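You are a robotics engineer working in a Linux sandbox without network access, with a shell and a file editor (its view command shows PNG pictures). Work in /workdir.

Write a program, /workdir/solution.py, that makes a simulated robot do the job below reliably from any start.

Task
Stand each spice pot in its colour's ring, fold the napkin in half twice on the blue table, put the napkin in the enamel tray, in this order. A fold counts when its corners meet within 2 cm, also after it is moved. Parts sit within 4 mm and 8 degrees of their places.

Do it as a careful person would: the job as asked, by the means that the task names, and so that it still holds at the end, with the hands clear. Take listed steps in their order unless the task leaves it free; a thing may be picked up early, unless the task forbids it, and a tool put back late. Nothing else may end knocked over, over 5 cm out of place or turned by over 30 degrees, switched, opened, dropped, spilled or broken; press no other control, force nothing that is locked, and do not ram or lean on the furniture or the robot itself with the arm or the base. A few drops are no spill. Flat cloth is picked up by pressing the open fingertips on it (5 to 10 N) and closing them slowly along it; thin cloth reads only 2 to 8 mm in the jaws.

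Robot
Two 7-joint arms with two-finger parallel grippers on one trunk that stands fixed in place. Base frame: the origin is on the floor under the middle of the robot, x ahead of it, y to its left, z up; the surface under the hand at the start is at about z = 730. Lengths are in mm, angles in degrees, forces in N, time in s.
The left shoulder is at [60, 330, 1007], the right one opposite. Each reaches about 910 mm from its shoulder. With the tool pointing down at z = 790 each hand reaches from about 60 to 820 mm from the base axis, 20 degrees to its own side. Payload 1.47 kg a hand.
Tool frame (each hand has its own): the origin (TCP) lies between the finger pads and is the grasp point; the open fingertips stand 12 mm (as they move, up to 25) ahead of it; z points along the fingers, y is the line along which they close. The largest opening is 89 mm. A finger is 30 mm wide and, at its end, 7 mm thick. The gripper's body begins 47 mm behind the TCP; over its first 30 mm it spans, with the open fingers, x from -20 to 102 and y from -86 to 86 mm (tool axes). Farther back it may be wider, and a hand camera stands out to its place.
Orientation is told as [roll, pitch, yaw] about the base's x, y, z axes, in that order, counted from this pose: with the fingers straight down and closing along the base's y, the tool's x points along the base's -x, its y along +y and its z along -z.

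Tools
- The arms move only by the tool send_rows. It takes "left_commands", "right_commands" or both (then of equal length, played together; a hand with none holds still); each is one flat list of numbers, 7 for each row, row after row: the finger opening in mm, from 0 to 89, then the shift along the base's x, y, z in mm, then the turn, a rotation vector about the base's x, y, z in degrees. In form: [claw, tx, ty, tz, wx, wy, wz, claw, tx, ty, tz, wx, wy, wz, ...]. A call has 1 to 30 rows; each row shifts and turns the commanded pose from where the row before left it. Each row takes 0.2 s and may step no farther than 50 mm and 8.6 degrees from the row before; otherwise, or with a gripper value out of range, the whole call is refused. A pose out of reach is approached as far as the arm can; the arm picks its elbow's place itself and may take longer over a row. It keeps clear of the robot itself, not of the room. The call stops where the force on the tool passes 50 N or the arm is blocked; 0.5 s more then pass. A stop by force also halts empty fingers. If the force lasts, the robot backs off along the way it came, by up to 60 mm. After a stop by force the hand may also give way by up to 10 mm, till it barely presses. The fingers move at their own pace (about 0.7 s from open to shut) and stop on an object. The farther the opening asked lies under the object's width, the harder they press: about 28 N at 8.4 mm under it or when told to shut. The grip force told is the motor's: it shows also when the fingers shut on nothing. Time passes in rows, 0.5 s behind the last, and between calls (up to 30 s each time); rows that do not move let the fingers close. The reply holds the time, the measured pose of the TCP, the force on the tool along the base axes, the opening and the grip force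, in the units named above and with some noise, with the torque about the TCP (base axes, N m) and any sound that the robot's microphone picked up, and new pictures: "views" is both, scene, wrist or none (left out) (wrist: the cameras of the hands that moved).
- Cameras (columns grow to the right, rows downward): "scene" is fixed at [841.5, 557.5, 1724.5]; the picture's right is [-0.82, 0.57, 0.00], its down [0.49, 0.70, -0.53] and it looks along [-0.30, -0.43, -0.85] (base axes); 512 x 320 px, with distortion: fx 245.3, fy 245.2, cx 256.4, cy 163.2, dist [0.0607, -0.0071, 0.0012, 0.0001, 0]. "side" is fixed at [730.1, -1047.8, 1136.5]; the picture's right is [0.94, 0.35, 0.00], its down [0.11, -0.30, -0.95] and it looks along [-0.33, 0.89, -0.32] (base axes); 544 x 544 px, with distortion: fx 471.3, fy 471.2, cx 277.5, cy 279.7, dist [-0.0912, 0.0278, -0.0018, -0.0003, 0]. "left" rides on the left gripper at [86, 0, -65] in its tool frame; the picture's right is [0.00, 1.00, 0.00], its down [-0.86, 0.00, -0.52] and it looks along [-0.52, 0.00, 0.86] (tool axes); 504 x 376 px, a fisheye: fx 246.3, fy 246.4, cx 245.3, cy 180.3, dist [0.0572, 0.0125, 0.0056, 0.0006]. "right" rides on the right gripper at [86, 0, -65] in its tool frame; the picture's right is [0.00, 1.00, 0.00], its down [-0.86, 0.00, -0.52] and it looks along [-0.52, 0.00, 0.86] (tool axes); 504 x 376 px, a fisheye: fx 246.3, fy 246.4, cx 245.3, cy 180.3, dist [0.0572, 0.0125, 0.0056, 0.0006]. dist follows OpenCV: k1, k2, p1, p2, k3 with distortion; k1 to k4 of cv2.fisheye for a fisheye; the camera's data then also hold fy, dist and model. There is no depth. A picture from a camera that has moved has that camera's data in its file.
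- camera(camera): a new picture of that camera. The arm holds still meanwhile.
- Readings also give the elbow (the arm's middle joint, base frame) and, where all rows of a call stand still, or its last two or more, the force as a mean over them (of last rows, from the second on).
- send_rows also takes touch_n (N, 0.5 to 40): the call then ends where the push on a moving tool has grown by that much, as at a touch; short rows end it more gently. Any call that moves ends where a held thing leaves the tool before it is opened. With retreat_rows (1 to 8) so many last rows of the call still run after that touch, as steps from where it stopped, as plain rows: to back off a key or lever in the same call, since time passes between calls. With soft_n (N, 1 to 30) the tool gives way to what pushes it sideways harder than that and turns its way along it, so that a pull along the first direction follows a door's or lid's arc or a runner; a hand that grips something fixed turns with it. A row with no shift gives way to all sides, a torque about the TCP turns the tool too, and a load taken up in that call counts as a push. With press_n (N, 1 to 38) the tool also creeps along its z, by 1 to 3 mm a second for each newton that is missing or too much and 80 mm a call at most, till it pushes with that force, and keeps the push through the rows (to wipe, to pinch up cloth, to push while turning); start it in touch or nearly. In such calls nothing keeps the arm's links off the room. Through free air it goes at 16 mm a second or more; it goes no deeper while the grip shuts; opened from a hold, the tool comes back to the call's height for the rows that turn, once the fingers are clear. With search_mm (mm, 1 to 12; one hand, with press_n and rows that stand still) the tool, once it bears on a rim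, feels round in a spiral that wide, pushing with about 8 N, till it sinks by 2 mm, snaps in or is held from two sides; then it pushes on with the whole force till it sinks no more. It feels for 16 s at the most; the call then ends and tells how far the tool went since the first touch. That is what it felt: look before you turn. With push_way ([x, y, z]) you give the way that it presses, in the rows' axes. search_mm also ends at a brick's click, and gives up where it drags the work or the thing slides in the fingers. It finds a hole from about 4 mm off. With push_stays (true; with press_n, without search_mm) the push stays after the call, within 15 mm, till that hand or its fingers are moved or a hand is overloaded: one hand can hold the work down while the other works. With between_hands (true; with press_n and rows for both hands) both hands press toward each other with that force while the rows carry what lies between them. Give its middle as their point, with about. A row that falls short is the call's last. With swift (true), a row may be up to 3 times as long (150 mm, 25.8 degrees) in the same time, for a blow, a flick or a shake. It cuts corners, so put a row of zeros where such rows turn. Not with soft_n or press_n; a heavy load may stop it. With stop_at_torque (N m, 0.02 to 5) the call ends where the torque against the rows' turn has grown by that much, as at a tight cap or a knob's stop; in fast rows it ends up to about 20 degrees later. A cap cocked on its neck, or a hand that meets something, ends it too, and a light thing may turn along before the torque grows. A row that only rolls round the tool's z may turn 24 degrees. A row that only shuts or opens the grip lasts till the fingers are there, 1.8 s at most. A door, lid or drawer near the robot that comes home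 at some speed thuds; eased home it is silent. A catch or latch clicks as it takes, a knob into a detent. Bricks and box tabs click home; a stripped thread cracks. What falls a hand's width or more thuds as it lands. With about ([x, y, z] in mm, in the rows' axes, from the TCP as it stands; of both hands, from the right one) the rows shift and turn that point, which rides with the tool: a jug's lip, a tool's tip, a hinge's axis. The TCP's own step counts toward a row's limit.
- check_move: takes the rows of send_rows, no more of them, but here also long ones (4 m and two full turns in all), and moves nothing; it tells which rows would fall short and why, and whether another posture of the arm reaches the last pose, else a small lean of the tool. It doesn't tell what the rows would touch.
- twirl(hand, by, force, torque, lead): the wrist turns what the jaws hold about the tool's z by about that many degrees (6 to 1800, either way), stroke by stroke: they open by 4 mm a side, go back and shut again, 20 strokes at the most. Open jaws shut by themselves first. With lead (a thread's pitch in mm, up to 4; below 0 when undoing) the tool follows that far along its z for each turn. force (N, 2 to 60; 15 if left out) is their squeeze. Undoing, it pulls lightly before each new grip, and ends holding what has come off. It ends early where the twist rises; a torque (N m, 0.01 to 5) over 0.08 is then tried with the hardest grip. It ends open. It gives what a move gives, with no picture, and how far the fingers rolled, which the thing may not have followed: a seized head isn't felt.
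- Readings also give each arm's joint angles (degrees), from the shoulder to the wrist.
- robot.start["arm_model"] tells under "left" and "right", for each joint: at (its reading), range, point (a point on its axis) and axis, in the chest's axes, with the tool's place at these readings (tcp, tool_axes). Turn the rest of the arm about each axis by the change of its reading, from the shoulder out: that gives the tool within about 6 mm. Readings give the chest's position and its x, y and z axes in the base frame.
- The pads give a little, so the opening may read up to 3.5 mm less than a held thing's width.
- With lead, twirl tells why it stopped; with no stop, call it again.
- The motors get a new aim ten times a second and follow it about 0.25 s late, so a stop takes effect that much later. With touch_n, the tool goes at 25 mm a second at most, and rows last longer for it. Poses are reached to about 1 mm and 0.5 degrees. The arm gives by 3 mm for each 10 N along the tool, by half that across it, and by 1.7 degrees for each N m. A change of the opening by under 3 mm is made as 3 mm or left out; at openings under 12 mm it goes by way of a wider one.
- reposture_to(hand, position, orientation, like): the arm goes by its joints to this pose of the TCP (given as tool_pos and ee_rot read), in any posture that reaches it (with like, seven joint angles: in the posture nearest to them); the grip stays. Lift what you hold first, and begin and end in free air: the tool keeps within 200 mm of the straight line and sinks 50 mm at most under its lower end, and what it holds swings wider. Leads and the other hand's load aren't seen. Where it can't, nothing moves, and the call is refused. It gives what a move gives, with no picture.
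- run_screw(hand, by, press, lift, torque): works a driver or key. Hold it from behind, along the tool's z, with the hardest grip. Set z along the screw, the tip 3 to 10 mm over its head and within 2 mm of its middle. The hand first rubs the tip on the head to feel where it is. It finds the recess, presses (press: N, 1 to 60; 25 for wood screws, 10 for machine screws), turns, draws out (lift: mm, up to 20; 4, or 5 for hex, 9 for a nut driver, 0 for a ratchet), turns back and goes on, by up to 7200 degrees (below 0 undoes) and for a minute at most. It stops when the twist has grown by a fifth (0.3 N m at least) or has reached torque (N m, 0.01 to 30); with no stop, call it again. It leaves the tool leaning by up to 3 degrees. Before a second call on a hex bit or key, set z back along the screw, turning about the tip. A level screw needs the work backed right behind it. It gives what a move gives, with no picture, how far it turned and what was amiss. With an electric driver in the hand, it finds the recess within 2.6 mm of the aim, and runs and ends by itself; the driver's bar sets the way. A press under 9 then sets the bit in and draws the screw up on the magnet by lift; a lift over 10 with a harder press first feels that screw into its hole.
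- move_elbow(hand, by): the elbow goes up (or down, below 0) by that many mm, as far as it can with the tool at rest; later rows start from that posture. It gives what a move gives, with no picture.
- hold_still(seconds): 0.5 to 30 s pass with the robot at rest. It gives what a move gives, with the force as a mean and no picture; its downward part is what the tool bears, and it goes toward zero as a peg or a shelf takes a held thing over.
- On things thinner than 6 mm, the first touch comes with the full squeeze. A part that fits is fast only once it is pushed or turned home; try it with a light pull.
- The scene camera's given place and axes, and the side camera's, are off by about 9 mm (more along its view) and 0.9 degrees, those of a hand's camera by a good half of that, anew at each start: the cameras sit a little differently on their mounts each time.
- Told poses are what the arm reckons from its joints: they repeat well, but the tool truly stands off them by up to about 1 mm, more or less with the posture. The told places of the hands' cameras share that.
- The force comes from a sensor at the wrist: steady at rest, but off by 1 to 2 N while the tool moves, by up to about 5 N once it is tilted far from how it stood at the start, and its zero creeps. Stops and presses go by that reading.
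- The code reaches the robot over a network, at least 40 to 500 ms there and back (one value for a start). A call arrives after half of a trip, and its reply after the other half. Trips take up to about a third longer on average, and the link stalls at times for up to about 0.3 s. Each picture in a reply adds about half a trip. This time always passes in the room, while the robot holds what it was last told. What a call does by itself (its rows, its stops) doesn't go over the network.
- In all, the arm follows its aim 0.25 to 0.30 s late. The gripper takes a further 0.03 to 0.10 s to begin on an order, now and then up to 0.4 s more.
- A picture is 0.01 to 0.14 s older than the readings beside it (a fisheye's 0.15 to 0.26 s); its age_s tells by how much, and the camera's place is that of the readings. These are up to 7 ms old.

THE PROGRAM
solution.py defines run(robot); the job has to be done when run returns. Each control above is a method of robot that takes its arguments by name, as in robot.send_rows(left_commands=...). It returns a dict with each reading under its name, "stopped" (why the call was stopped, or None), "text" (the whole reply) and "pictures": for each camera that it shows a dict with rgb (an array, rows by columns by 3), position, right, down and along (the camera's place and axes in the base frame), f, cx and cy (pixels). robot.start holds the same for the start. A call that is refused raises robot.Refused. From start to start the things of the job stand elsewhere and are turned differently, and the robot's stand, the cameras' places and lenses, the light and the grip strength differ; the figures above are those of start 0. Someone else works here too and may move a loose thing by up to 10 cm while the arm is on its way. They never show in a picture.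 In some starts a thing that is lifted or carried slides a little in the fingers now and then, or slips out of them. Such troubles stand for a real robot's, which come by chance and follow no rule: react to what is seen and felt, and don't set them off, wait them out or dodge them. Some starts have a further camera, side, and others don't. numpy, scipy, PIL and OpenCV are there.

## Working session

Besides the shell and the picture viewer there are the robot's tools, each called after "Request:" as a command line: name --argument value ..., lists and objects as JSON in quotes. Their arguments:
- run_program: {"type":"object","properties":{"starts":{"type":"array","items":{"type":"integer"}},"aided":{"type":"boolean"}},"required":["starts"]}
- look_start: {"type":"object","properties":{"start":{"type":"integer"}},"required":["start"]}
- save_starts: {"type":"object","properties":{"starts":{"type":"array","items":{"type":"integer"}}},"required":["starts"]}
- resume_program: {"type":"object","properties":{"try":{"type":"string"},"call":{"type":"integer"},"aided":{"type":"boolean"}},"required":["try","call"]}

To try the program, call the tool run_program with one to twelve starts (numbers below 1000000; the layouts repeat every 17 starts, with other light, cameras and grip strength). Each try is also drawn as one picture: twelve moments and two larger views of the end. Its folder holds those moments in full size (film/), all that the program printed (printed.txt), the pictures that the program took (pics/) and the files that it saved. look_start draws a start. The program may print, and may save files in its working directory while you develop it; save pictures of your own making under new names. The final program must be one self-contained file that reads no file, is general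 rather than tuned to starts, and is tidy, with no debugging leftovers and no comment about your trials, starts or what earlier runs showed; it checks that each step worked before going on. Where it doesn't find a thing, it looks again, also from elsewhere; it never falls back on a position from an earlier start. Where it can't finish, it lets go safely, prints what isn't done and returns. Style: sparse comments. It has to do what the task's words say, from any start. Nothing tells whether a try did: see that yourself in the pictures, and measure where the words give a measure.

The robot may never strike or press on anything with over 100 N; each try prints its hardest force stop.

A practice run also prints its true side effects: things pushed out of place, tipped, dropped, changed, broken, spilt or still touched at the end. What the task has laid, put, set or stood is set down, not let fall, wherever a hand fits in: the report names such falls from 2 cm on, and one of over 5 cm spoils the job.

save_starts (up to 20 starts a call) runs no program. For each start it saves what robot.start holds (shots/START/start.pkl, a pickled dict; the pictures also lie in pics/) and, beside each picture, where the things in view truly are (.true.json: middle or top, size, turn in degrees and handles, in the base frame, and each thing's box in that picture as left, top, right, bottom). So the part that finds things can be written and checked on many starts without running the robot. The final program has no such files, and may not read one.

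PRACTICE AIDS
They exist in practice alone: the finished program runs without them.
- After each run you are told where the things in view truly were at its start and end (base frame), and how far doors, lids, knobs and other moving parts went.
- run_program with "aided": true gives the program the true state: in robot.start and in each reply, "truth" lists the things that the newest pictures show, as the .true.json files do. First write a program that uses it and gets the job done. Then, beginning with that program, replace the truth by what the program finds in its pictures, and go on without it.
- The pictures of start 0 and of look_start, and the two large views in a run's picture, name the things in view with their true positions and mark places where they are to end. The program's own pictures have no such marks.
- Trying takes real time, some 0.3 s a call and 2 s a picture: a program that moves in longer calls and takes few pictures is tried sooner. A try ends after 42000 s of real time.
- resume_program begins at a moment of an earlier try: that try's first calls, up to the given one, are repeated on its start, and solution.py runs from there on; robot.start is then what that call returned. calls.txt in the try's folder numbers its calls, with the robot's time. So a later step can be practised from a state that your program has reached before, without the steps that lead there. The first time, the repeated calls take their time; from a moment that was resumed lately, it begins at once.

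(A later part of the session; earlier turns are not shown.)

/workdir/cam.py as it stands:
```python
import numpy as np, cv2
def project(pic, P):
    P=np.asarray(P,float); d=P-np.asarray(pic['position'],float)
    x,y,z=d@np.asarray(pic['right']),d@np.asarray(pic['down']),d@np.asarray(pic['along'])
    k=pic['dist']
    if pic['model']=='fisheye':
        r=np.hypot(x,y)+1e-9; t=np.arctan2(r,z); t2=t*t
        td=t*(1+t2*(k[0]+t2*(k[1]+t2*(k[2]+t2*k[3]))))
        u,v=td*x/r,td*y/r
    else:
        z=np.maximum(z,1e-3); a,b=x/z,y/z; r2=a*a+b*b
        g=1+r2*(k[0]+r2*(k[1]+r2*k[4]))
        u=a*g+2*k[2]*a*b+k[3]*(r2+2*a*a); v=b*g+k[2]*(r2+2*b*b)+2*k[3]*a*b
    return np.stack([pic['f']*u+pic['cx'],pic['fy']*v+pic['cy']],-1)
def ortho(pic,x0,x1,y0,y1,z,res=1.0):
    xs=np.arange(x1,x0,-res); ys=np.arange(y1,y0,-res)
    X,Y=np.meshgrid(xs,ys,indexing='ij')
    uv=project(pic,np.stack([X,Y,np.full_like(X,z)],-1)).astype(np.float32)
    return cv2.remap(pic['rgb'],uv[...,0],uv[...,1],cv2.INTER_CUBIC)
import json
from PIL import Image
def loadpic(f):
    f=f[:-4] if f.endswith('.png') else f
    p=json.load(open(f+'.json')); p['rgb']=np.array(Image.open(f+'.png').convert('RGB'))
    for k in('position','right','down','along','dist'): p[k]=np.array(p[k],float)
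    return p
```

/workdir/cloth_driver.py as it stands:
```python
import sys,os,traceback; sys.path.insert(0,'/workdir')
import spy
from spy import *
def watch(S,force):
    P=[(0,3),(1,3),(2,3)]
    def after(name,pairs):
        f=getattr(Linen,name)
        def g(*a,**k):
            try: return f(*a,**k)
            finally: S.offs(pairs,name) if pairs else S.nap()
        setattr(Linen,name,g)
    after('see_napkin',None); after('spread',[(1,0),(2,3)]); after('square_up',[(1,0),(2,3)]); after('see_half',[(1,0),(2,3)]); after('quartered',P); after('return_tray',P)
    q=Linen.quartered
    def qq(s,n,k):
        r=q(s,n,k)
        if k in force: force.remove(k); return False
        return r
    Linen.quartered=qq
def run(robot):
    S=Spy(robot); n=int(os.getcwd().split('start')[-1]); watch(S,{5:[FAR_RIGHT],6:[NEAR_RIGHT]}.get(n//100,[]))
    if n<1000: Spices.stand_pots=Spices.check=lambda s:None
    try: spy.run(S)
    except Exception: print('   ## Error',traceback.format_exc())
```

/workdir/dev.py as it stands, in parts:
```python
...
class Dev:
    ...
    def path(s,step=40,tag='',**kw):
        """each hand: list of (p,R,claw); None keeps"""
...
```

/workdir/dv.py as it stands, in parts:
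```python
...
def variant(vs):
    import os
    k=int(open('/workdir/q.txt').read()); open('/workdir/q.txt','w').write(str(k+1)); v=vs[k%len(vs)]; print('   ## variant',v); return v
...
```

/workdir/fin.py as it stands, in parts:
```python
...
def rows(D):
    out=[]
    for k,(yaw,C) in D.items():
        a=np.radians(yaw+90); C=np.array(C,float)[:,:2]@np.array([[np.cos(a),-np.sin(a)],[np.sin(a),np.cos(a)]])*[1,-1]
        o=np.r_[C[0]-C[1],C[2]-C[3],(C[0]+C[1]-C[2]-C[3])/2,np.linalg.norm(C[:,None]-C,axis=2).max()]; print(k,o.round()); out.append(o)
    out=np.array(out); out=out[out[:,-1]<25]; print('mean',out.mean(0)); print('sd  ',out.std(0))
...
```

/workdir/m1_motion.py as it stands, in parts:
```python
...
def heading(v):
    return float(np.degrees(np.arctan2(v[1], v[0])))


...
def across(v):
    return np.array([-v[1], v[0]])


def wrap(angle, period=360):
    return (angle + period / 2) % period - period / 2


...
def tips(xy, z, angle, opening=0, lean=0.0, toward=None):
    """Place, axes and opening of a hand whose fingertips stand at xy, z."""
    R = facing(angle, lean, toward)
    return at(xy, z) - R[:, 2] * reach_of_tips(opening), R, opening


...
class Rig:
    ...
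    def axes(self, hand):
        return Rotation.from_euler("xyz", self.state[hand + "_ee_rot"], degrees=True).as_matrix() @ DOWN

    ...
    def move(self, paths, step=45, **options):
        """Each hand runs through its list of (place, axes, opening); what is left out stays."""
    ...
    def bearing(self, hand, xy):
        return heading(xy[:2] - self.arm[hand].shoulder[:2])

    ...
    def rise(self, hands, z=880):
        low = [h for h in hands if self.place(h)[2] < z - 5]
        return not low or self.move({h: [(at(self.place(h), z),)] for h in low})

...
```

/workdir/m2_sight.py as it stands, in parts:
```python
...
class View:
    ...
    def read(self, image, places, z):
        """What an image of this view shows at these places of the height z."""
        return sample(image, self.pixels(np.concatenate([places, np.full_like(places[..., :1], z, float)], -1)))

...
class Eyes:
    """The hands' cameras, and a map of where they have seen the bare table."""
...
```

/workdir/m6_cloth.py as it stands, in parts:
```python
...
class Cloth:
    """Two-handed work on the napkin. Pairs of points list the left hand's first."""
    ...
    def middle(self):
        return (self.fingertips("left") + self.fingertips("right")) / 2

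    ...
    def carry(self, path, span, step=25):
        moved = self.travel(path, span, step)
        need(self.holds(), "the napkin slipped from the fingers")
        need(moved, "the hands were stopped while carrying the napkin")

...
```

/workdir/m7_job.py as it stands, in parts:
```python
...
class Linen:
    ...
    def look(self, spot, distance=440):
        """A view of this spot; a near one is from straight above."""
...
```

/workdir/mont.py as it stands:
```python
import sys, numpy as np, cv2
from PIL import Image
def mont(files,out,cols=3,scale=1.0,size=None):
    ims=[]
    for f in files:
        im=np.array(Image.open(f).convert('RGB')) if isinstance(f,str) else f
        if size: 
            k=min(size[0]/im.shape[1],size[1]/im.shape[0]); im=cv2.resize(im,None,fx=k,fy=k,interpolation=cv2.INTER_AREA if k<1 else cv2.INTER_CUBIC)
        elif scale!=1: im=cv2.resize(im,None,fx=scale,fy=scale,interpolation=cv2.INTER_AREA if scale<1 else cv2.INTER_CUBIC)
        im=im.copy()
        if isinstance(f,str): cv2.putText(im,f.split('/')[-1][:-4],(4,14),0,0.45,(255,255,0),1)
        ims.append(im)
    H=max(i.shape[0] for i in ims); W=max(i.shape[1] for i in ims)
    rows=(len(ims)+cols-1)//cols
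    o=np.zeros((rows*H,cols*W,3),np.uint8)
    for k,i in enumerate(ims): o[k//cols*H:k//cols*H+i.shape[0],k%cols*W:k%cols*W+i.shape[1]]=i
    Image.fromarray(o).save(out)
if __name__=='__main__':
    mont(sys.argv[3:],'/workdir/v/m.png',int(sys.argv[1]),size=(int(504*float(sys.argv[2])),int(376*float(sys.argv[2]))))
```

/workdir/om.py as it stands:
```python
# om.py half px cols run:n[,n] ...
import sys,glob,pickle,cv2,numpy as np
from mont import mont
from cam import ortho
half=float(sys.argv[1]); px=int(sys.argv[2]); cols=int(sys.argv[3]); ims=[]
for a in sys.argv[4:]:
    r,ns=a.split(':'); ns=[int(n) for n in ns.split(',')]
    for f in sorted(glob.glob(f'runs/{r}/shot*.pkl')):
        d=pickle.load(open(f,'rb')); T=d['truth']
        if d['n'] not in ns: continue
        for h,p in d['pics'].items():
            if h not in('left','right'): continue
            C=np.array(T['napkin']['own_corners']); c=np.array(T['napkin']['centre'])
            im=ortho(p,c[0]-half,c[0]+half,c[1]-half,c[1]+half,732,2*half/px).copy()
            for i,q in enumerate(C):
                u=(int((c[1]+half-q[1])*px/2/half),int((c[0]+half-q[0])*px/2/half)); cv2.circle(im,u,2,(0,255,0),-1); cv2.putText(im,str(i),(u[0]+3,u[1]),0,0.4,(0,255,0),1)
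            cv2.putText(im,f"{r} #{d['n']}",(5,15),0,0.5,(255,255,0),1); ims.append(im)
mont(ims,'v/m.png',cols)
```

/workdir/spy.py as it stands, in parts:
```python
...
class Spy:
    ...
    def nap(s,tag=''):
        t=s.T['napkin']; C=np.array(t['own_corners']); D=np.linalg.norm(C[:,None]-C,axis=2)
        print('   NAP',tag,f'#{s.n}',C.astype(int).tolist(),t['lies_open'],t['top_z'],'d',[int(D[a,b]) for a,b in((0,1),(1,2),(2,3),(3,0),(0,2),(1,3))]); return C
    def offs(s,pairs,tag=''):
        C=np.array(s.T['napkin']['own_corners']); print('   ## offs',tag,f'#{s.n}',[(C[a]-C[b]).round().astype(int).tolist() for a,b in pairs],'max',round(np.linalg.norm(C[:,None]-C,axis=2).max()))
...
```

```bash
cd /workdir && cat jog.bak; grep -n -A22 "def nudge\|def align\|def jog\|def turn_back" *.bak dv_old.py | grep -v "^jog.bak" | cut -c1-190 | head -120; grep -l "jog\|nudge\|align" runs/*/log.txt | head -30
```

```text
    def jog(self, corner, inward, short, floor, layers):
        """One left finger pins the lower layers at their edge; the other slides the top layer, which lies `short`, up to it."""
        rig, k = self.rig, np.argmax(short)
        skew = np.clip(np.arctan2(short[1 - k], short[k]), -0.5, 0.5)
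        closing, stroke = np.cos(skew) * inward[k] + np.sin(skew) * inward[1 - k], short[k] / np.cos(skew) + 3
        fence = corner + (2 - 15 * abs(np.sin(skew))) * inward[k] + (18 - min(skew, 0) * 25) * inward[1 - k]
        widths = 17 + 20 * abs(np.sin(skew)) + np.linspace(stroke, 0, int(stroke // 3.2) + 1)
        out, angle = rig.bearing("left", fence), heading(across(closing) * np.sign(across(closing) @ inward[1 - k]))
        angle += 180 * (abs(wrap(angle - out)) > 155)
        step = 0.6 * layers
        poses = [tips(fence + closing * w / 2, floor + step / 2, angle, w, np.degrees(np.arcsin(step / (w + 7))), heading(closing))
                 for w in widths]
        place, axes, opening = poses[0]
        need(rig.swing("left", place + 90 * UP, axes) and rig.move({"left": [(place + z * UP, axes, opening) for z in (40, 5)]}), ASTRAY)
        rig.rows({"left": [[opening, *STILL]] * 5}, press_n=8)
        rig.rows({"left": [row(a, b) for a, b in zip(poses, poses[1:])] + [[widths[-1], *STILL]] * 4}, press_n=8)
        rig.rows({"left": [[widths[-1], 0, 0, dz, 0, 0, 0] for dz in (10, 30, 40, 40)]})

--
m6_v2.bak:174:    def jog(self, corner, inward, short, floor, layers):
m6_v2.bak-175-        """One left finger pins the lower layers at their edge; the other slides the top layer, which lies `short`, up to it."""
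m6_v2.bak-176-        rig, k = self.rig, np.argmax(short)
m6_v2.bak-177-        skew = np.clip(np.arctan2(short[1 - k], short[k]), -0.5, 0.5)
m6_v2.bak-178-        closing, stroke = np.cos(skew) * inward[k] + np.sin(skew) * inward[1 - k], short[k] / np.cos(skew) + 3
m6_v2.bak-179-        fence = corner + (2 - 15 * abs(np.sin(skew))) * inward[k] + (18 - min(skew, 0) * 25) * inward[1 - k]
m6_v2.bak-180-        widths = 17 + 20 * abs(np.sin(skew)) + np.linspace(stroke, 0, int(stroke // 3.2) + 1)
m6_v2.bak-181-        out, angle = rig.bearing("left", fence), heading(across(closing) * np.sign(across(closing) @ inward[1 - k]))
m6_v2.bak-182-        angle += 180 * (abs(wrap(angle - out)) > 155)
m6_v2.bak-183-        step = 0.6 * layers
m6_v2.bak-184-        poses = [tips(fence + closing * w / 2, floor + step / 2, angle, w, np.degrees(np.arcsin(step / (w + 7))), heading(closing))
m6_v2.bak-185-                 for w in widths]
m6_v2.bak-186-        place, axes, opening = poses[0]
m6_v2.bak-187-        need(rig.swing("left", place + 90 * UP, axes) and rig.move({"left": [(place + z * UP, axes, opening) for z in (40, 5)]}), ASTRAY)
m6_v2.bak-188-        rig.rows({"left": [[opening, *STILL]] * 5}, press_n=8)
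m6_v2.bak-189-        rig.rows({"left": [row(a, b) for a, b in zip(poses, poses[1:])] + [[widths[-1], *STILL]] * 4}, press_n=8)
m6_v2.bak-190-        rig.rows({"left": [[widths[-1], 0, 0, dz, 0, 0, 0] for dz in (10, 30, 40, 40)]})
m6_v2.bak-191-
m6_v2.bak-192-    def drag_in(self, ends, inward, tray, deep=40):
m6_v2.bak-193-        """Takes the folded napkin by its last crease and draws it over the rim, its corners trailing."""
m6_v2.bak-194-        rig = self.rig
m6_v2.bak-195-        self.scoop(ends, inward, 3.5, deep, side=14)
m6_v2.bak-196-        start, span, ahead, first = self.middle(), self.span(), tray.toward(-inward), heading(ends[0] - ends[1])
--
m6_v3.bak:167:    def jog(self, corner, inward, short, floor, layers):
m6_v3.bak-168-        """One left finger pins the lower layers at their edge; the other slides the top layer, which lies `short`, up to it."""
m6_v3.bak-169-        rig, k = self.rig, np.argmax(short)
m6_v3.bak-170-        skew = np.clip(np.arctan2(short[1 - k], short[k]), -0.5, 0.5)
m6_v3.bak-171-        closing, stroke = np.cos(skew) * inward[k] + np.sin(skew) * inward[1 - k], short[k] / np.cos(skew) + 3
m6_v3.bak-172-        fence = corner + (2 - 15 * abs(np.sin(skew))) * inward[k] + (18 - min(skew, 0) * 25) * inward[1 - k]
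m6_v3.bak-173-        widths = 17 + 20 * abs(np.sin(skew)) + np.linspace(stroke, 0, int(stroke // 3.2) + 1)
m6_v3.bak-174-        out, angle = rig.bearing("left", fence), heading(across(closing) * np.sign(across(closing) @ inward[1 - k]))
m6_v3.bak-175-        angle += 180 * (abs(wrap(angle - out)) > 155)
m6_v3.bak-176-        step = 0.6 * layers
m6_v3.bak-177-        poses = [tips(fence + closing * w / 2, floor + step / 2, angle, w, np.degrees(np.arcsin(step / (w + 7))), heading(closing))
m6_v3.bak-178-                 for w in widths]
m6_v3.bak-179-        place, axes, opening = poses[0]
m6_v3.bak-180-        need(rig.swing("left", place + 90 * UP, axes) and rig.move({"left": [(place + z * UP, axes, opening) for z in (40, 5)]}), ASTRAY)
m6_v3.bak-181-        rig.rows({"left": [[opening, *STILL]] * 5}, press_n=8)
m6_v3.bak-182-        rig.rows({"left": [row(a, b) for a, b in zip(poses, poses[1:])] + [[widths[-1], *STILL]] * 4}, press_n=8)
m6_v3.bak-183-        rig.rows({"left": [[widths[-1], 0, 0, dz, 0, 0, 0] for dz in (10, 30, 40, 40)]})
m6_v3.bak-184-
m6_v3.bak-185-    def drag_in(self, ends, inward, tray, deep=40):
m6_v3.bak-186-        """Takes the folded napkin by its last crease and draws it over the rim, its corners trailing."""
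m6_v3.bak-187-        rig = self.rig
m6_v3.bak-188-        self.scoop(ends, inward, 3.5, deep, side=14)
m6_v3.bak-189-        start, span, ahead, first = self.middle(), self.span(), tray.toward(-inward), heading(ends[0] - ends[1])
--
m6_v4.bak:177:    def turn_back(self, spots, angle):
m6_v4.bak-178-        """Opens the second fold again."""
m6_v4.bak-179-        left = way(angle + 90)
m6_v4.bak-180-        self.pinch(spots, [left] * 2)
m6_v4.bak-181-        start = self.middle()
m6_v4.bak-182-        self.carry([(start + s * left, TABLE + z, angle) for s, z in ((5, 35), (50, 100), (140, 125), (225, 85), (270, 25), (275, 10))], self.span())
m6_v4.bak-183-        self.rig.grip(HANDS, 50)
m6_v4.bak-184-
m6_v4.bak-185-    def lay_alone(self, hand, middle):
m6_v4.bak-186-        """One hand lays what it holds across the table."""
m6_v4.bak-187-        rig = self.rig
m6_v4.bak-188-        rig.move({hand: [rig.reaching(hand, middle + [0, SIDE[hand] * y], TABLE + z, SIDE[hand] * 90)
m6_v4.bak-189-                         for y, z in ((-130, 340), (-60, 280), (130, 40), (150, 8))]}, step=35)
m6_v4.bak-190-
m6_v4.bak-191-    def squeeze(self, corner, out, floor):
m6_v4.bak-192-        """The left fingers stand on either side of a corner that points along `out`, and gather it; gives their place and heading."""
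m6_v4.bak-193-        rig, spot = self.rig, corner - 25 * way(out)
m6_v4.bak-194-        angle = rig.bearing("left", spot) + 50 + wrap(out - rig.bearing("left", spot) - 50, 180)
m6_v4.bak-195-        poses = [tips(spot, floor, angle, width) for width in np.linspace(84, 16, 12)]
m6_v4.bak-196-        rig.rise(["left"])
m6_v4.bak-197-        need(rig.swing("left", poses[0][0] + 120 * UP, poses[0][1]) and rig.go("left", poses[0][0] + 32 * UP, *poses[0][1:])
m6_v4.bak-198-             and rig.go("left", poses[0][0] + 4 * UP, touch_n=5), ASTRAY)
m6_v4.bak-199-        rig.rows({"left": [[84, *STILL]] * 5}, press_n=4)
--
m7_v2.bak:190:    def align(self, spot, inward, hems, layers, expected=(8, 3), tray=None):
m7_v2.bak-191-        """Slides the top layer's corner onto those below; gives their place and how far short it stays."""
m7_v2.bak-192-        for attempt in range(4):
m7_v2.bak-193-            spot, short = self.see_stack(spot, inward, hems, expected, tray)
m7_v2.bak-194-            if short.max() < 60 or attempt == 3:
m7_v2.bak-195-                return spot, short
m7_v2.bak-196-            self.cloth.jog(spot, inward, short, (TRAY_FLOOR if tray else TABLE) + 1, layers)
m7_v2.bak-197-            expected = np.maximum(short, 0) / 2
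m7_v2.bak-198-
m7_v2.bak-199-    def see_lag(self, hand, inward, hem, layers):
m7_v2.bak-200-        """Beside a hand that holds an edge low: the corner ahead of it, and how far short of that the edge would fall."""
m7_v2.bak-201-        view, tip = self.eyes.view(hand), self.cloth.fingertips(hand)
m7_v2.bak-202-        below = find_napkin(view, tip - 45 * inward[0], 60, lambda p: self.on_table(p) & ((tip - p) @ inward[0] > 10), least=500)
m7_v2.bak-203-        above = find_napkin(view, tip + 45 * inward[0], 70, lambda p: (p - tip) @ inward[0] > 10, TABLE + 3 + 2 * layers, least=500)
m7_v2.bak-204-        need(below and above, "the napkin does not lie as it should for its fold")
m7_v2.bak-205-        corner = below.extreme(-inward.sum(0))
m7_v2.bak-206-        clarity, _, stripe = above.stripes(tip + 36 * inward[0] + 12 * inward[1], heading(inward[0]), 10)
m7_v2.bak-207-        flap = DEEP + wrap((stripe - tip) @ -inward[0] + hem - DEEP, PITCH)
m7_v2.bak-208-        print("   ## lag", hand, corner, tip, round(flap, 1), round(clarity, 2))
m7_v2.bak-209-        return corner, flap
m7_v2.bak-210-
m7_v2.bak-211-    def fold(self, ends, goal, layers, hems):
m7_v2.bak-212-        """Lays the edge between `ends` on that between `goal`, by sight at the hands for which `hems` are given."""
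--
m7_v3.bak:190:    def align(self, spot, inward, hems, layers, expected=(8, 3), tray=None):
m7_v3.bak-191-        """Slides the top layer's corner onto those below; gives their place and how far short it stays."""
m7_v3.bak-192-        for attempt in range(4):
m7_v3.bak-193-            spot, short = self.see_stack(spot, inward, hems, expected, tray)
m7_v3.bak-194-            if short.max() < 60 or attempt == 3:
m7_v3.bak-195-                return spot, short
m7_v3.bak-196-            self.cloth.jog(spot, inward, short, (TRAY_FLOOR if tray else TABLE) + 1, layers)
m7_v3.bak-197-            expected = np.maximum(short, 0) / 2
m7_v3.bak-198-
m7_v3.bak-199-    def see_lag(self, inward, hems):
m7_v3.bak-200-        """While the left hand holds the turned edge low: the corner ahead of it, and how far short of that the edge's own would fall."""
m7_v3.bak-201-        view, tip = self.eyes.view("left"), self.cloth.fingertips("left")
m7_v3.bak-202-        below = find_napkin(view, tip - 45 * inward[1], 60, lambda p: self.on_table(p) & ((tip - p) @ inward[1] > 10), least=500)
m7_v3.bak-203-        above = find_napkin(view, tip + 35 * inward[1], 70, lambda p: abs((p - tip) @ inward[1] - 35) < 25, TABLE + 7, least=500)
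m7_v3.bak-204-        need(below and above, "the napkin does not lie as it should for its fold")
m7_v3.bak-205-        corner = below.extreme(-inward.sum(0))
m7_v3.bak-206-        stripes = [above.stripes(tip + [8, 30] @ inward, heading(d), 10)[2] for d in inward]
m7_v3.bak-207-        short = wrap(((stripes - corner) * inward).sum(1) - hems, PITCH)
m7_v3.bak-208-        print("   ## lag", corner, inward @ (tip - corner), short)
m7_v3.bak-209-        return corner, short
m7_v3.bak-210-
m7_v3.bak-211-    def fold_once(self, napkin):
m7_v3.bak-212-        corners, even = napkin.corners(), NAPKIN % PITCH / 2
runs/089_start15/log.txt
runs/093_start2/log.txt
runs/093_start4/log.txt
runs/093_start9/log.txt
```

```bash
cd /workdir && cat > dress_driver.py <<'E'
import sys,os,traceback; sys.path.insert(0,'/workdir')
import spy
from spy import *
P=[(0,3),(1,3),(2,3)]
def peek(S,g,tag):
    C=np.array(S.T['napkin']['own_corners']); c=C.mean(0)[:2]+[-50,50]; g.rise(['left']); 
    e=Eyes(g); e.look('left',at(c,TABLE),260,-g.bearing('left',c),15,15); S.nap(tag); S.offs(P,tag)
def push(S,g,corner,d,side,D,force):
    a=heading(across(d)); a=g.bearing('left',corner)+20+wrap(a-g.bearing('left',corner)-20,180)
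    p=corner-14*d+9*side
    g.move({'left':[tips(p,TABLE+z,a,0) for z in (40,3)]})
    g.rows({'left':[[0,*STILL]]*4},press_n=force)
    n=int((D+7)/3); g.rows({'left':[[0,*(d*(D+7)/n),0,0,0,0]]*n+[[0,*STILL]]*3},press_n=force)
    g.rows({'left':[[0,*(-d*6),1,0,0,0],[0,*(-d*10),10,0,0,0],[0,0,0,30,0,0,0]]})
def run(robot):
    S=Spy(robot); g=Rig(S)
    try:
        S.camera(camera='left'); C=S.nap(); S.offs(P,'before'); S.watch=True
        corner=np.array([C[:,0].max(),C[:,1].min()])
        push(S,g,corner,np.array([0,1.]),np.array([-1.,0]),16,3); S.offs(P,'y')
        push(S,g,corner+[0,12],np.array([-1.,0]),np.array([0,1.]),12,3); S.offs(P,'x')
        S.watch=False; peek(S,g,'after')
    except Exception: print('   ## Error',traceback.format_exc())
E
cp dress_driver.py solution.py; sed -n 178,181p runs/116_start701/calls.txt
```

```text
178 344.3 s send_rows
179 346.8 s reposture_to
180 347.0 s camera
181 348.8 s reposture_to
```

Request:
resume_program --try "116_start701" --call 179 --aided true

```text
start 701: the program ran to its end; ended at 371 s after 13 calls; force stops 0; side effects: none; picture: runs/117_start701/film.png
truly, at the start (base frame, mm): spice stand middle [520.0, -180.0, 743.0], turned -102.0 degrees; salt pot middle [390.0, -400.0, 758.0], turned -60.0 degrees; pepper pot middle [666.0, -608.0, 758.0], turned 136.0 degrees; chilli pot middle [706.0, -662.0, 758.0], turned -178.0 degrees; turmeric pot middle [277.0, -411.0, 758.0], turned 178.0 degrees; coriander pot middle [477.0, -438.0, 758.0], turned -130.0 degrees; cumin pot middle [597.0, -519.0, 758.0], turned 158.0 degrees; ginger pot middle [571.0, -632.0, 758.0], turned -41.0 degrees; cloves pot middle [288.0, -592.0, 758.0], turned 51.0 degrees; napkin middle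 [491.0, 373.0, 749.0], its own corners [[404.0, 459.0, 735.0], [394.0, 251.0, 735.0], [563.0, 262.0, 735.0], [578.0, 482.0, 735.0]], 39% lying open; blue table top [640.0, -55.0, 730.0], turned -90.0 degrees; linen tray top [493.0, 372.0, 734.0], turned -86.0 degrees; folded teal t-shirt middle [778.0, -362.0, 761.0], turned -89.0 degrees; yellow t-shirt middle [730.0, -47.0, 763.0], its own corners (two of the hem, then the upper outer ends) [[677.0, -126.0, 732.0], [657.0, 49.0, 735.0], [725.0, 20.0, 731.0], [733.0, -69.0, 731.0]], the middle of its top edge [747.0, 17.0, 732.0], 18% lying open; folded teal t-shirt middle [789.0, -369.0, 740.0], turned -91.0 degrees
truly, at the end (base frame, mm): spice stand middle [520.0, -180.0, 743.0], turned -102.0 degrees; salt pot middle [390.0, -400.0, 758.0], turned -60.0 degrees; pepper pot middle [666.0, -608.0, 758.0], turned 136.0 degrees; chilli pot middle [706.0, -662.0, 758.0], turned -178.0 degrees; turmeric pot middle [277.0, -411.0, 758.0], turned 178.0 degrees; coriander pot middle [477.0, -438.0, 758.0], turned -130.0 degrees; cumin pot middle [597.0, -519.0, 758.0], turned 158.0 degrees; ginger pot middle [571.0, -632.0, 758.0], turned -41.0 degrees; cloves pot middle [288.0, -592.0, 758.0], turned 51.0 degrees; napkin middle [353.0, 9.0, 733.0], its own corners [[432.0, -66.0, 732.0], [418.0, -78.0, 733.0], [423.0, -79.0, 732.0], [426.0, -70.0, 731.0]], 27% lying open; blue table top [640.0, -55.0, 730.0], turned -90.0 degrees; linen tray top [350.0, 439.0, 734.0], turned -180.0 degrees; yellow t-shirt middle [730.0, -47.0, 763.0], its own corners (two of the hem, then the upper outer ends) [[677.0, -126.0, 732.0], [657.0, 49.0, 735.0], [725.0, 20.0, 731.0], [733.0, -69.0, 731.0]], the middle of its top edge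 [747.0, 17.0, 732.0], 18% lying open
truly, parts that move: door lever turns from 0 (shut) to 40 (open) degrees: -0 at the start, -0 to -0 on the way, -0 at the end
```

```bash
cd /workdir; cut -c1-170 runs/117_start701/log.txt; python3 om.py 130 480 2 117_start701:1,13
```

```text
1 camera {'camera': 'left'}
   NAP  #1 [[437, -61, 733], [424, -82, 733], [429, -80, 732], [429, -71, 731]] 0.27 749.0 d [24, 5, 9, 12, 20, 12]
   ## offs before #1 [[8, 10, 2], [-5, -11, 2], [0, -9, 1]] max 25
2 send  5s t349  |l [428 -96 758] y180 F[0 0 0] gap0.0 g21
      W [[437, -61, 733], [424, -82, 733], [429, -80, 732], [429, -71, 731]]
3 send press_n=3 5s t351  |l [428 -96 755] y180 F[0 1 2] gap0.0 g20 T[ 10  40 -20]
      W [[437, -61, 733], [424, -82, 733], [429, -80, 732], [429, -71, 731]]
4 send press_n=3 16s t354  |l [428 -73 755] y180 F[ 0 -2  3] gap0.0 g20 T[-10  40   0]
      W [[437, -57, 738], [424, -64, 733], [430, -64, 731], [429, -65, 731]]
5 send  11s t355  |l [428 -88 793] y180 F[0 0 0] gap0.0 g21
      W [[437, -65, 733], [422, -77, 733], [429, -77, 732], [430, -69, 731]]
   ## offs y #5 [[7, 4, 2], [-8, -8, 2], [-1, -8, 1]] max 19
6 send  9s t359  |l [451 -61 760] y90 F[0 0 0] gap0.0 g20
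      W [[437, -65, 733], [422, -77, 733], [429, -77, 732], [430, -69, 731]]
7 send press_n=3 5s t361  |l [451 -61 754] y90 F[0 0 1] gap0.0 g21 T[  0 -30 -10]
      W [[437, -65, 733], [422, -77, 733], [429, -77, 732], [430, -69, 731]]
8 send press_n=3 18s t363  |l [431 -61 754] y90 F[1 0 3] gap0.0 g20 T[-10 -10  10]
      W [[423, -66, 732], [415, -78, 734], [420, -79, 732], [422, -70, 730]]
9 send  11s t365  |l [447 -61 794] y90 F[0 0 0] gap0.0 g21
      W [[432, -66, 732], [418, -78, 733], [423, -79, 732], [426, -70, 731]]
   ## offs x #9 [[6, 4, 1], [-8, -8, 2], [-3, -9, 1]] max 18
10 send  4s t367  |l [447 -61 880] y90 F[0 0 0] gap0.0 g20
11 send  2s t368  |l [447 -61 890] y90 F[0 0 0] gap0.0 g21
12 repo  7s t371  |l [308 -23 904] y180 F[0 0 0] gap0.0 g21 q[ 54  -7   6 138 -18  42  72] e315
13 camera {'camera': 'left'}
   NAP after #13 [[432, -66, 732], [418, -78, 733], [423, -79, 732], [426, -70, 731]] 0.27 749.0 d [18, 5, 9, 7, 15, 11]
   ## offs after #13 [[6, 4, 1], [-8, -8, 2], [-3, -9, 1]] max 18
```

View /workdir/v/m.png

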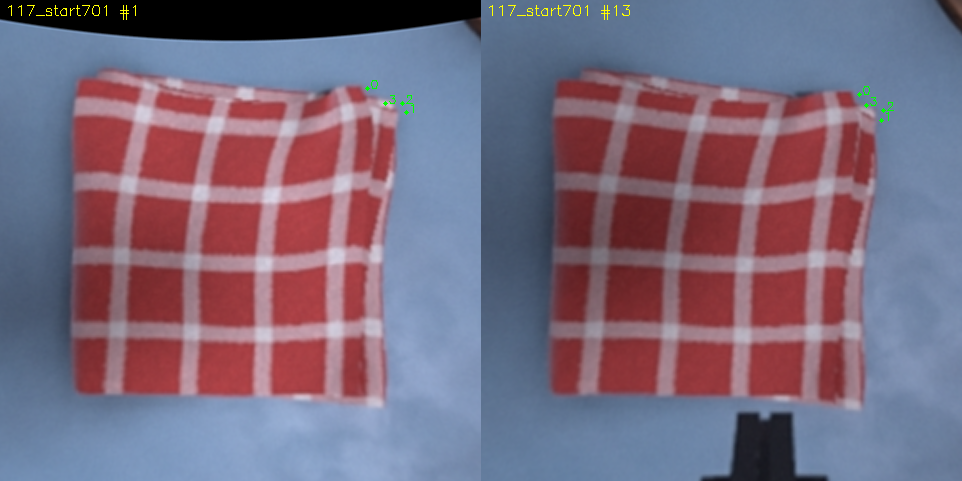

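```bash
cd /workdir && python3 - <<'E'
s=open('dress_driver.py').read()
a=s.index("        corner=np.array([C[:,0].max()"); b=s.index("        S.watch=False")
s=s[:a]+'''        for d,D in variant([[(90,32),(90,32)],[(90,16)]*3,[(125,25),(125,25)]]):
            C=np.array(S.T['napkin']['own_corners'])[:,:2]; d=way(d); corner=C.mean(0)+d*((C-C.mean(0))@d).min()
            push(S,g,corner,d,np.array([-.3,0]),D,3); S.offs(P,'push')
'''+s[b:]
open('dress_driver.py','w').write(s)
E
echo 0 > q.txt; cp dress_driver.py solution.py
```

```text
(no output)
```

Request:
resume_program --try "116_start701" --call 179 --aided true

```text
start 701: the program ran to its end; ended at 369 s after 13 calls; force stops 0; side effects: none; picture: runs/118_start701/film.png
truly, at the start (base frame, mm): spice stand middle [520.0, -180.0, 743.0], turned -102.0 degrees; salt pot middle [390.0, -400.0, 758.0], turned -60.0 degrees; pepper pot middle [666.0, -608.0, 758.0], turned 136.0 degrees; chilli pot middle [706.0, -662.0, 758.0], turned -178.0 degrees; turmeric pot middle [277.0, -411.0, 758.0], turned 178.0 degrees; coriander pot middle [477.0, -438.0, 758.0], turned -130.0 degrees; cumin pot middle [597.0, -519.0, 758.0], turned 158.0 degrees; ginger pot middle [571.0, -632.0, 758.0], turned -41.0 degrees; cloves pot middle [288.0, -592.0, 758.0], turned 51.0 degrees; napkin middle [491.0, 373.0, 749.0], its own corners [[404.0, 459.0, 735.0], [394.0, 251.0, 735.0], [563.0, 262.0, 735.0], [578.0, 482.0, 735.0]], 39% lying open; blue table top [640.0, -55.0, 730.0], turned -90.0 degrees; linen tray top [493.0, 372.0, 734.0], turned -86.0 degrees; folded teal t-shirt middle [778.0, -362.0, 761.0], turned -89.0 degrees; yellow t-shirt middle [730.0, -47.0, 763.0], its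 own corners (two of the hem, then the upper outer ends) [[677.0, -126.0, 732.0], [657.0, 49.0, 735.0], [725.0, 20.0, 731.0], [733.0, -69.0, 731.0]], the middle of its top edge [747.0, 17.0, 732.0], 18% lying open; folded teal t-shirt middle [789.0, -369.0, 740.0], turned -91.0 degrees
truly, at the end (base frame, mm): spice stand middle [520.0, -180.0, 743.0], turned -102.0 degrees; salt pot middle [390.0, -400.0, 758.0], turned -60.0 degrees; pepper pot middle [666.0, -608.0, 758.0], turned 136.0 degrees; chilli pot middle [706.0, -662.0, 758.0], turned -178.0 degrees; turmeric pot middle [277.0, -411.0, 758.0], turned 178.0 degrees; coriander pot middle [477.0, -438.0, 758.0], turned -130.0 degrees; cumin pot middle [597.0, -519.0, 758.0], turned 158.0 degrees; ginger pot middle [571.0, -632.0, 758.0], turned -41.0 degrees; cloves pot middle [288.0, -592.0, 758.0], turned 51.0 degrees; napkin middle [353.0, 13.0, 733.0], its own corners [[436.0, -59.0, 734.0], [427.0, -70.0, 732.0], [428.0, -68.0, 732.0], [430.0, -61.0, 731.0]], 27% lying open; blue table top [640.0, -55.0, 730.0], turned -90.0 degrees; linen tray top [350.0, 439.0, 734.0], turned -180.0 degrees; yellow t-shirt middle [730.0, -47.0, 763.0], its own corners (two of the hem, then the upper outer ends) [[677.0, -126.0, 732.0], [657.0, 49.0, 735.0], [725.0, 20.0, 731.0], [733.0, -69.0, 731.0]], the middle of its top edge [747.0, 17.0, 732.0], 18% lying open
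```

Request:
resume_program --try "116_start701" --call 179 --aided true

```text
start 701: the program ran to its end; ended at 374 s after 17 calls; force stops 0; side effects: none; picture: runs/119_start701/film.png
truly, at the start (base frame, mm): spice stand middle [520.0, -180.0, 743.0], turned -102.0 degrees; salt pot middle [390.0, -400.0, 758.0], turned -60.0 degrees; pepper pot middle [666.0, -608.0, 758.0], turned 136.0 degrees; chilli pot middle [706.0, -662.0, 758.0], turned -178.0 degrees; turmeric pot middle [277.0, -411.0, 758.0], turned 178.0 degrees; coriander pot middle [477.0, -438.0, 758.0], turned -130.0 degrees; cumin pot middle [597.0, -519.0, 758.0], turned 158.0 degrees; ginger pot middle [571.0, -632.0, 758.0], turned -41.0 degrees; cloves pot middle [288.0, -592.0, 758.0], turned 51.0 degrees; napkin middle [491.0, 373.0, 749.0], its own corners [[404.0, 459.0, 735.0], [394.0, 251.0, 735.0], [563.0, 262.0, 735.0], [578.0, 482.0, 735.0]], 39% lying open; blue table top [640.0, -55.0, 730.0], turned -90.0 degrees; linen tray top [493.0, 372.0, 734.0], turned -86.0 degrees; folded teal t-shirt middle [778.0, -362.0, 761.0], turned -89.0 degrees; yellow t-shirt middle [730.0, -47.0, 763.0], its own corners (two of the hem, then the upper outer ends) [[677.0, -126.0, 732.0], [657.0, 49.0, 735.0], [725.0, 20.0, 731.0], [733.0, -69.0, 731.0]], the middle of its top edge [747.0, 17.0, 732.0], 18% lying open; folded teal t-shirt middle [789.0, -369.0, 740.0], turned -91.0 degrees
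truly, at the end (base frame, mm): spice stand middle [520.0, -180.0, 743.0], turned -102.0 degrees; salt pot middle [390.0, -400.0, 758.0], turned -60.0 degrees; pepper pot middle [666.0, -608.0, 758.0], turned 136.0 degrees; chilli pot middle [706.0, -662.0, 758.0], turned -178.0 degrees; turmeric pot middle [277.0, -411.0, 758.0], turned 178.0 degrees; coriander pot middle [477.0, -438.0, 758.0], turned -130.0 degrees; cumin pot middle [597.0, -519.0, 758.0], turned 158.0 degrees; ginger pot middle [571.0, -632.0, 758.0], turned -41.0 degrees; cloves pot middle [288.0, -592.0, 758.0], turned 51.0 degrees; napkin middle [355.0, 10.0, 733.0], its own corners [[435.0, -66.0, 733.0], [421.0, -75.0, 733.0], [427.0, -75.0, 732.0], [430.0, -66.0, 731.0]], 27% lying open; blue table top [640.0, -55.0, 730.0], turned -90.0 degrees; linen tray top [350.0, 439.0, 734.0], turned -180.0 degrees; yellow t-shirt middle [730.0, -47.0, 763.0], its own corners (two of the hem, then the upper outer ends) [[677.0, -126.0, 732.0], [657.0, 49.0, 735.0], [725.0, 20.0, 731.0], [733.0, -69.0, 731.0]], the middle of its top edge [747.0, 17.0, 732.0], 18% lying open
```

```bash
cd /workdir; for r in 118 119; do grep -E -A1 "## |press_n=3 [12]" runs/${r}_start701/log.txt | grep -E "##|W"| cut -c1-150; done; python3 om.py 130 480 2 118_start701:11,12,13 119_start701:15,16,17
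```

```text
   ## offs before #1 [[8, 10, 2], [-5, -11, 2], [0, -9, 1]] max 25
   ## variant [(90, 32), (90, 32)]
      W [[434, -44, 737], [424, -46, 732], [430, -45, 731], [429, -47, 731]]
   ## offs push #5 [[7, 2, 2], [-7, -10, 2], [-2, -9, 1]] max 18
      W [[432, -30, 734], [423, -33, 733], [427, -32, 732], [429, -31, 731]]
   ## offs push #9 [[6, 2, 3], [-3, -9, 1], [-2, -7, 1]] max 14
   ## offs after #13 [[6, 2, 3], [-3, -9, 1], [-2, -7, 1]] max 14
   ## offs before #1 [[8, 10, 2], [-5, -11, 2], [0, -9, 1]] max 25
   ## variant [(90, 16), (90, 16), (90, 16)]
      W [[437, -57, 739], [425, -64, 733], [430, -64, 731], [429, -65, 731]]
   ## offs push #5 [[7, 5, 2], [-7, -8, 2], [-1, -7, 1]] max 19
      W [[436, -55, 737], [423, -59, 733], [429, -60, 732], [429, -61, 731]]
   ## offs push #9 [[6, 2, 2], [-9, -8, 2], [-2, -8, 1]] max 18
      W [[435, -54, 735], [421, -58, 733], [428, -59, 732], [429, -59, 731]]
   ## offs push #13 [[5, 0, 2], [-9, -9, 2], [-3, -9, 1]] max 17
   ## offs after #17 [[5, 0, 2], [-9, -9, 2], [-3, -9, 1]] max 17
```

```bash
cd /workdir && sed -i 's/variant(\[\[(90,32).*\]\]):/variant([[(90,50),(90,50),(90,50)],[(135,45),(135,45),(135,45)]]):/' dress_driver.py && grep -n variant dress_driver.py && echo 0 > q.txt; cp dress_driver.py solution.py
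```

```text
19:        for d,D in variant([[(90,50),(90,50),(90,50)],[(135,45),(135,45),(135,45)]]):
```

Request:
resume_program --try "116_start701" --call 179 --aided true

```text
start 701: the program ran to its end; ended at 382 s after 17 calls; force stops 0; side effects: none; picture: runs/120_start701/film.png
truly, at the start (base frame, mm): spice stand middle [520.0, -180.0, 743.0], turned -102.0 degrees; salt pot middle [390.0, -400.0, 758.0], turned -60.0 degrees; pepper pot middle [666.0, -608.0, 758.0], turned 136.0 degrees; chilli pot middle [706.0, -662.0, 758.0], turned -178.0 degrees; turmeric pot middle [277.0, -411.0, 758.0], turned 178.0 degrees; coriander pot middle [477.0, -438.0, 758.0], turned -130.0 degrees; cumin pot middle [597.0, -519.0, 758.0], turned 158.0 degrees; ginger pot middle [571.0, -632.0, 758.0], turned -41.0 degrees; cloves pot middle [288.0, -592.0, 758.0], turned 51.0 degrees; napkin middle [491.0, 373.0, 749.0], its own corners [[404.0, 459.0, 735.0], [394.0, 251.0, 735.0], [563.0, 262.0, 735.0], [578.0, 482.0, 735.0]], 39% lying open; blue table top [640.0, -55.0, 730.0], turned -90.0 degrees; linen tray top [493.0, 372.0, 734.0], turned -86.0 degrees; folded teal t-shirt middle [778.0, -362.0, 761.0], turned -89.0 degrees; yellow t-shirt middle [730.0, -47.0, 763.0], its own corners (two of the hem, then the upper outer ends) [[677.0, -126.0, 732.0], [657.0, 49.0, 735.0], [725.0, 20.0, 731.0], [733.0, -69.0, 731.0]], the middle of its top edge [747.0, 17.0, 732.0], 18% lying open; folded teal t-shirt middle [789.0, -369.0, 740.0], turned -91.0 degrees
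truly, at the end (base frame, mm): spice stand middle [520.0, -180.0, 743.0], turned -102.0 degrees; salt pot middle [390.0, -400.0, 758.0], turned -60.0 degrees; pepper pot middle [666.0, -608.0, 758.0], turned 136.0 degrees; chilli pot middle [706.0, -662.0, 758.0], turned -178.0 degrees; turmeric pot middle [277.0, -411.0, 758.0], turned 178.0 degrees; coriander pot middle [477.0, -438.0, 758.0], turned -130.0 degrees; cumin pot middle [597.0, -519.0, 758.0], turned 158.0 degrees; ginger pot middle [571.0, -632.0, 758.0], turned -41.0 degrees; cloves pot middle [288.0, -592.0, 758.0], turned 51.0 degrees; napkin middle [344.0, 39.0, 734.0], its own corners [[445.0, 4.0, 739.0], [444.0, -5.0, 732.0], [441.0, 0.0, 732.0], [441.0, 0.0, 731.0]], 27% lying open; blue table top [640.0, -55.0, 730.0], turned -90.0 degrees; linen tray top [350.0, 439.0, 734.0], turned -180.0 degrees; enamel tray middle [350.0, 439.0, 742.0], turned -180.0 degrees; yellow t-shirt middle [730.0, -47.0, 763.0], its own corners (two of the hem, then the upper outer ends) [[677.0, -126.0, 732.0], [657.0, 49.0, 735.0], [725.0, 20.0, 731.0], [733.0, -69.0, 731.0]], the middle of its top edge [747.0, 17.0, 732.0], 18% lying open
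```

Request:
resume_program --try "116_start701" --call 179 --aided true

```text
start 701: the program ran to its end; ended at 380 s after 17 calls; force stops 0; side effects: none; picture: runs/121_start701/film.png
truly, at the start (base frame, mm): spice stand middle [520.0, -180.0, 743.0], turned -102.0 degrees; salt pot middle [390.0, -400.0, 758.0], turned -60.0 degrees; pepper pot middle [666.0, -608.0, 758.0], turned 136.0 degrees; chilli pot middle [706.0, -662.0, 758.0], turned -178.0 degrees; turmeric pot middle [277.0, -411.0, 758.0], turned 178.0 degrees; coriander pot middle [477.0, -438.0, 758.0], turned -130.0 degrees; cumin pot middle [597.0, -519.0, 758.0], turned 158.0 degrees; ginger pot middle [571.0, -632.0, 758.0], turned -41.0 degrees; cloves pot middle [288.0, -592.0, 758.0], turned 51.0 degrees; napkin middle [491.0, 373.0, 749.0], its own corners [[404.0, 459.0, 735.0], [394.0, 251.0, 735.0], [563.0, 262.0, 735.0], [578.0, 482.0, 735.0]], 39% lying open; blue table top [640.0, -55.0, 730.0], turned -90.0 degrees; linen tray top [493.0, 372.0, 734.0], turned -86.0 degrees; folded teal t-shirt middle [778.0, -362.0, 761.0], turned -89.0 degrees; yellow t-shirt middle [730.0, -47.0, 763.0], its own corners (two of the hem, then the upper outer ends) [[677.0, -126.0, 732.0], [657.0, 49.0, 735.0], [725.0, 20.0, 731.0], [733.0, -69.0, 731.0]], the middle of its top edge [747.0, 17.0, 732.0], 18% lying open; folded teal t-shirt middle [789.0, -369.0, 740.0], turned -91.0 degrees
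truly, at the end (base frame, mm): spice stand middle [520.0, -180.0, 743.0], turned -102.0 degrees; salt pot middle [390.0, -400.0, 758.0], turned -60.0 degrees; pepper pot middle [666.0, -608.0, 758.0], turned 136.0 degrees; chilli pot middle [706.0, -662.0, 758.0], turned -178.0 degrees; turmeric pot middle [277.0, -411.0, 758.0], turned 178.0 degrees; coriander pot middle [477.0, -438.0, 758.0], turned -130.0 degrees; cumin pot middle [597.0, -519.0, 758.0], turned 158.0 degrees; ginger pot middle [571.0, -632.0, 758.0], turned -41.0 degrees; cloves pot middle [288.0, -592.0, 758.0], turned 51.0 degrees; napkin middle [291.0, 83.0, 733.0], its own corners [[367.0, 10.0, 738.0], [351.0, -7.0, 732.0], [352.0, -4.0, 731.0], [354.0, 5.0, 731.0]], 27% lying open; blue table top [640.0, -55.0, 730.0], turned -90.0 degrees; linen tray top [350.0, 439.0, 734.0], turned -180.0 degrees; enamel tray middle [350.0, 439.0, 742.0], turned -180.0 degrees
```

```bash
cd /workdir; for r in 120 121; do grep -E -A1 "## |press_n=3 [1-9][0-9]" runs/${r}_start701/log.txt | grep -E "##|W"| cut -c1-150; done; python3 om.py 130 400 3 118_start701:13 120_start701:17 121_start701:17
```

```text
   ## offs before #1 [[8, 10, 2], [-5, -11, 2], [0, -9, 1]] max 25
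   ## variant [(90, 50), (90, 50), (90, 50)]
      W [[432, -22, 736], [423, -25, 732], [428, -23, 731], [428, -25, 731]]
   ## offs push #5 [[7, 3, 2], [-5, -10, 2], [-1, -9, 1]] max 18
      W [[430, 6, 734], [424, 0, 733], [426, 2, 732], [427, 1, 731]]
   ## offs push #9 [[5, 5, 7], [0, -6, 1], [0, 0, 1]] max 13
      W [[432, 29, 734], [429, 27, 732], [429, 29, 731], [429, 28, 730]]
   ## offs push #13 [[4, 4, 7], [3, -5, 1], [0, 0, 1]] max 11
   ## offs after #17 [[4, 4, 8], [3, -5, 1], [0, 0, 1]] max 11
   ## offs before #1 [[8, 10, 2], [-5, -11, 2], [0, -9, 1]] max 25
   ## variant [(135, 45), (135, 45), (135, 45)]
      W [[412, -31, 737], [392, -48, 735], [395, -45, 732], [400, -41, 730]]
   ## offs push #5 [[8, 7, 3], [-5, -12, 1], [-2, -7, 1]] max 23
      W [[390, -3, 747], [366, -22, 733], [370, -19, 730], [375, -14, 730]]
   ## offs push #9 [[11, 9, 6], [-5, -11, 2], [-2, -7, 1]] max 26
      W [[365, 22, 758], [340, 4, 733], [344, 7, 731], [348, 12, 730]]
   ## offs push #13 [[13, 5, 7], [-3, -12, 1], [-2, -9, 0]] max 24
   ## offs after #17 [[13, 5, 7], [-3, -12, 1], [-2, -9, 0]] max 24
```

View /workdir/v/m.png

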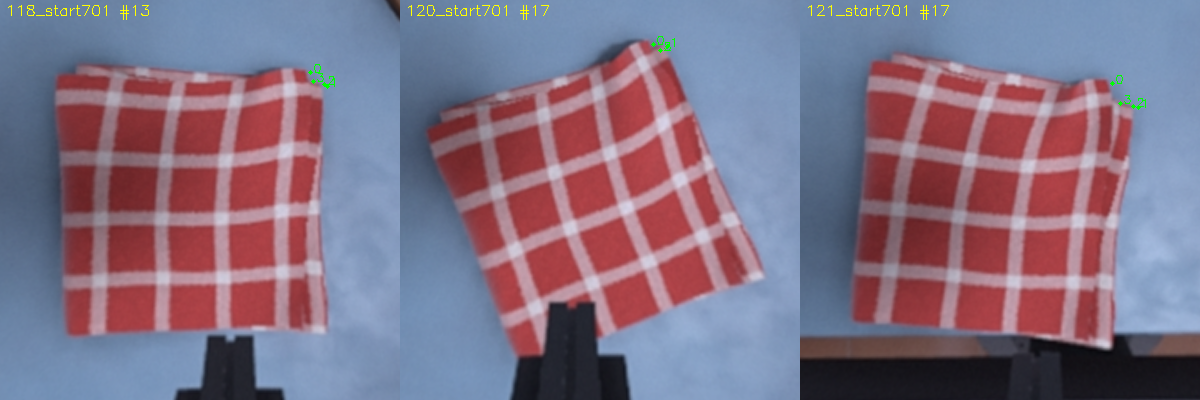

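```bash
cd /workdir && cat > scoop_driver.py <<'E'
import sys,os,traceback; sys.path.insert(0,'/workdir')
import spy
from spy import *
V=eval(open('/workdir/vs.txt').read())
def run(robot):
    S=Spy(robot); g=Rig(S); c=Cloth(g)
    try:
        v=dict(step=1.65,force=9,split=False,rate=6); v.update(variant(V))
        a=np.mean([wrap(heading(g.axes(h)[:,0]),180) for h in HANDS]); inward=way(a-90); angles=[a,a+180]; opening=55
        def pose(k,width):
            step=1.65 if width==opening else v['step']
            lean=np.degrees(np.arcsin(step/(max(width,16)+7)))
            return tips(-inward*width/2,step/2,angles[k],width,lean,heading(inward))
        widths=np.linspace(opening,16,int(round((opening-16)/v['rate']))+1); rows={h:[] for h in HANDS}
        for k,hand in enumerate(HANDS):
            rows[hand]+=[row(pose(k,w),pose(k,n)) for w,n in zip(widths,widths[1:])]
            drift=(pose(k,10)[0]-pose(k,16)[0])*[1,1,0]
            rows[hand]+=[[0,*drift,0,0,0]]*2+[[0,*STILL]]*6
        n=len(widths)-1
        for i,j in ([(0,2),(2,4),(4,n),(n,99)] if v['split'] else [(0,99)]):
            g.rows({h:r[i:j] for h,r in rows.items()},press_n=v['force'])
            if v['split']: S.camera(camera='left'); S.nap()
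        g.rows({h:[[0,0,0,1.8,0,0,0]]*4+[[0,*STILL]]*3 for h in HANDS}); S.camera(camera='left'); S.nap()
        start,span=c.middle(),c.span()
        c.carry([(start+s*inward,TABLE+z,a) for s,z in ((8,21),(33,55))],span); S.camera(camera='left'); S.nap()
    except Exception: print('   ## Error',traceback.format_exc())
E
echo "[{}]" > vs.txt; echo 0 > q.txt; cp scoop_driver.py solution.py; sed -n 136,139p runs/116_start703/calls.txt
```

```text
136 291.6 s send_rows
137 293.4 s send_rows
138 297.2 s send_rows
139 300.3 s send_rows
```

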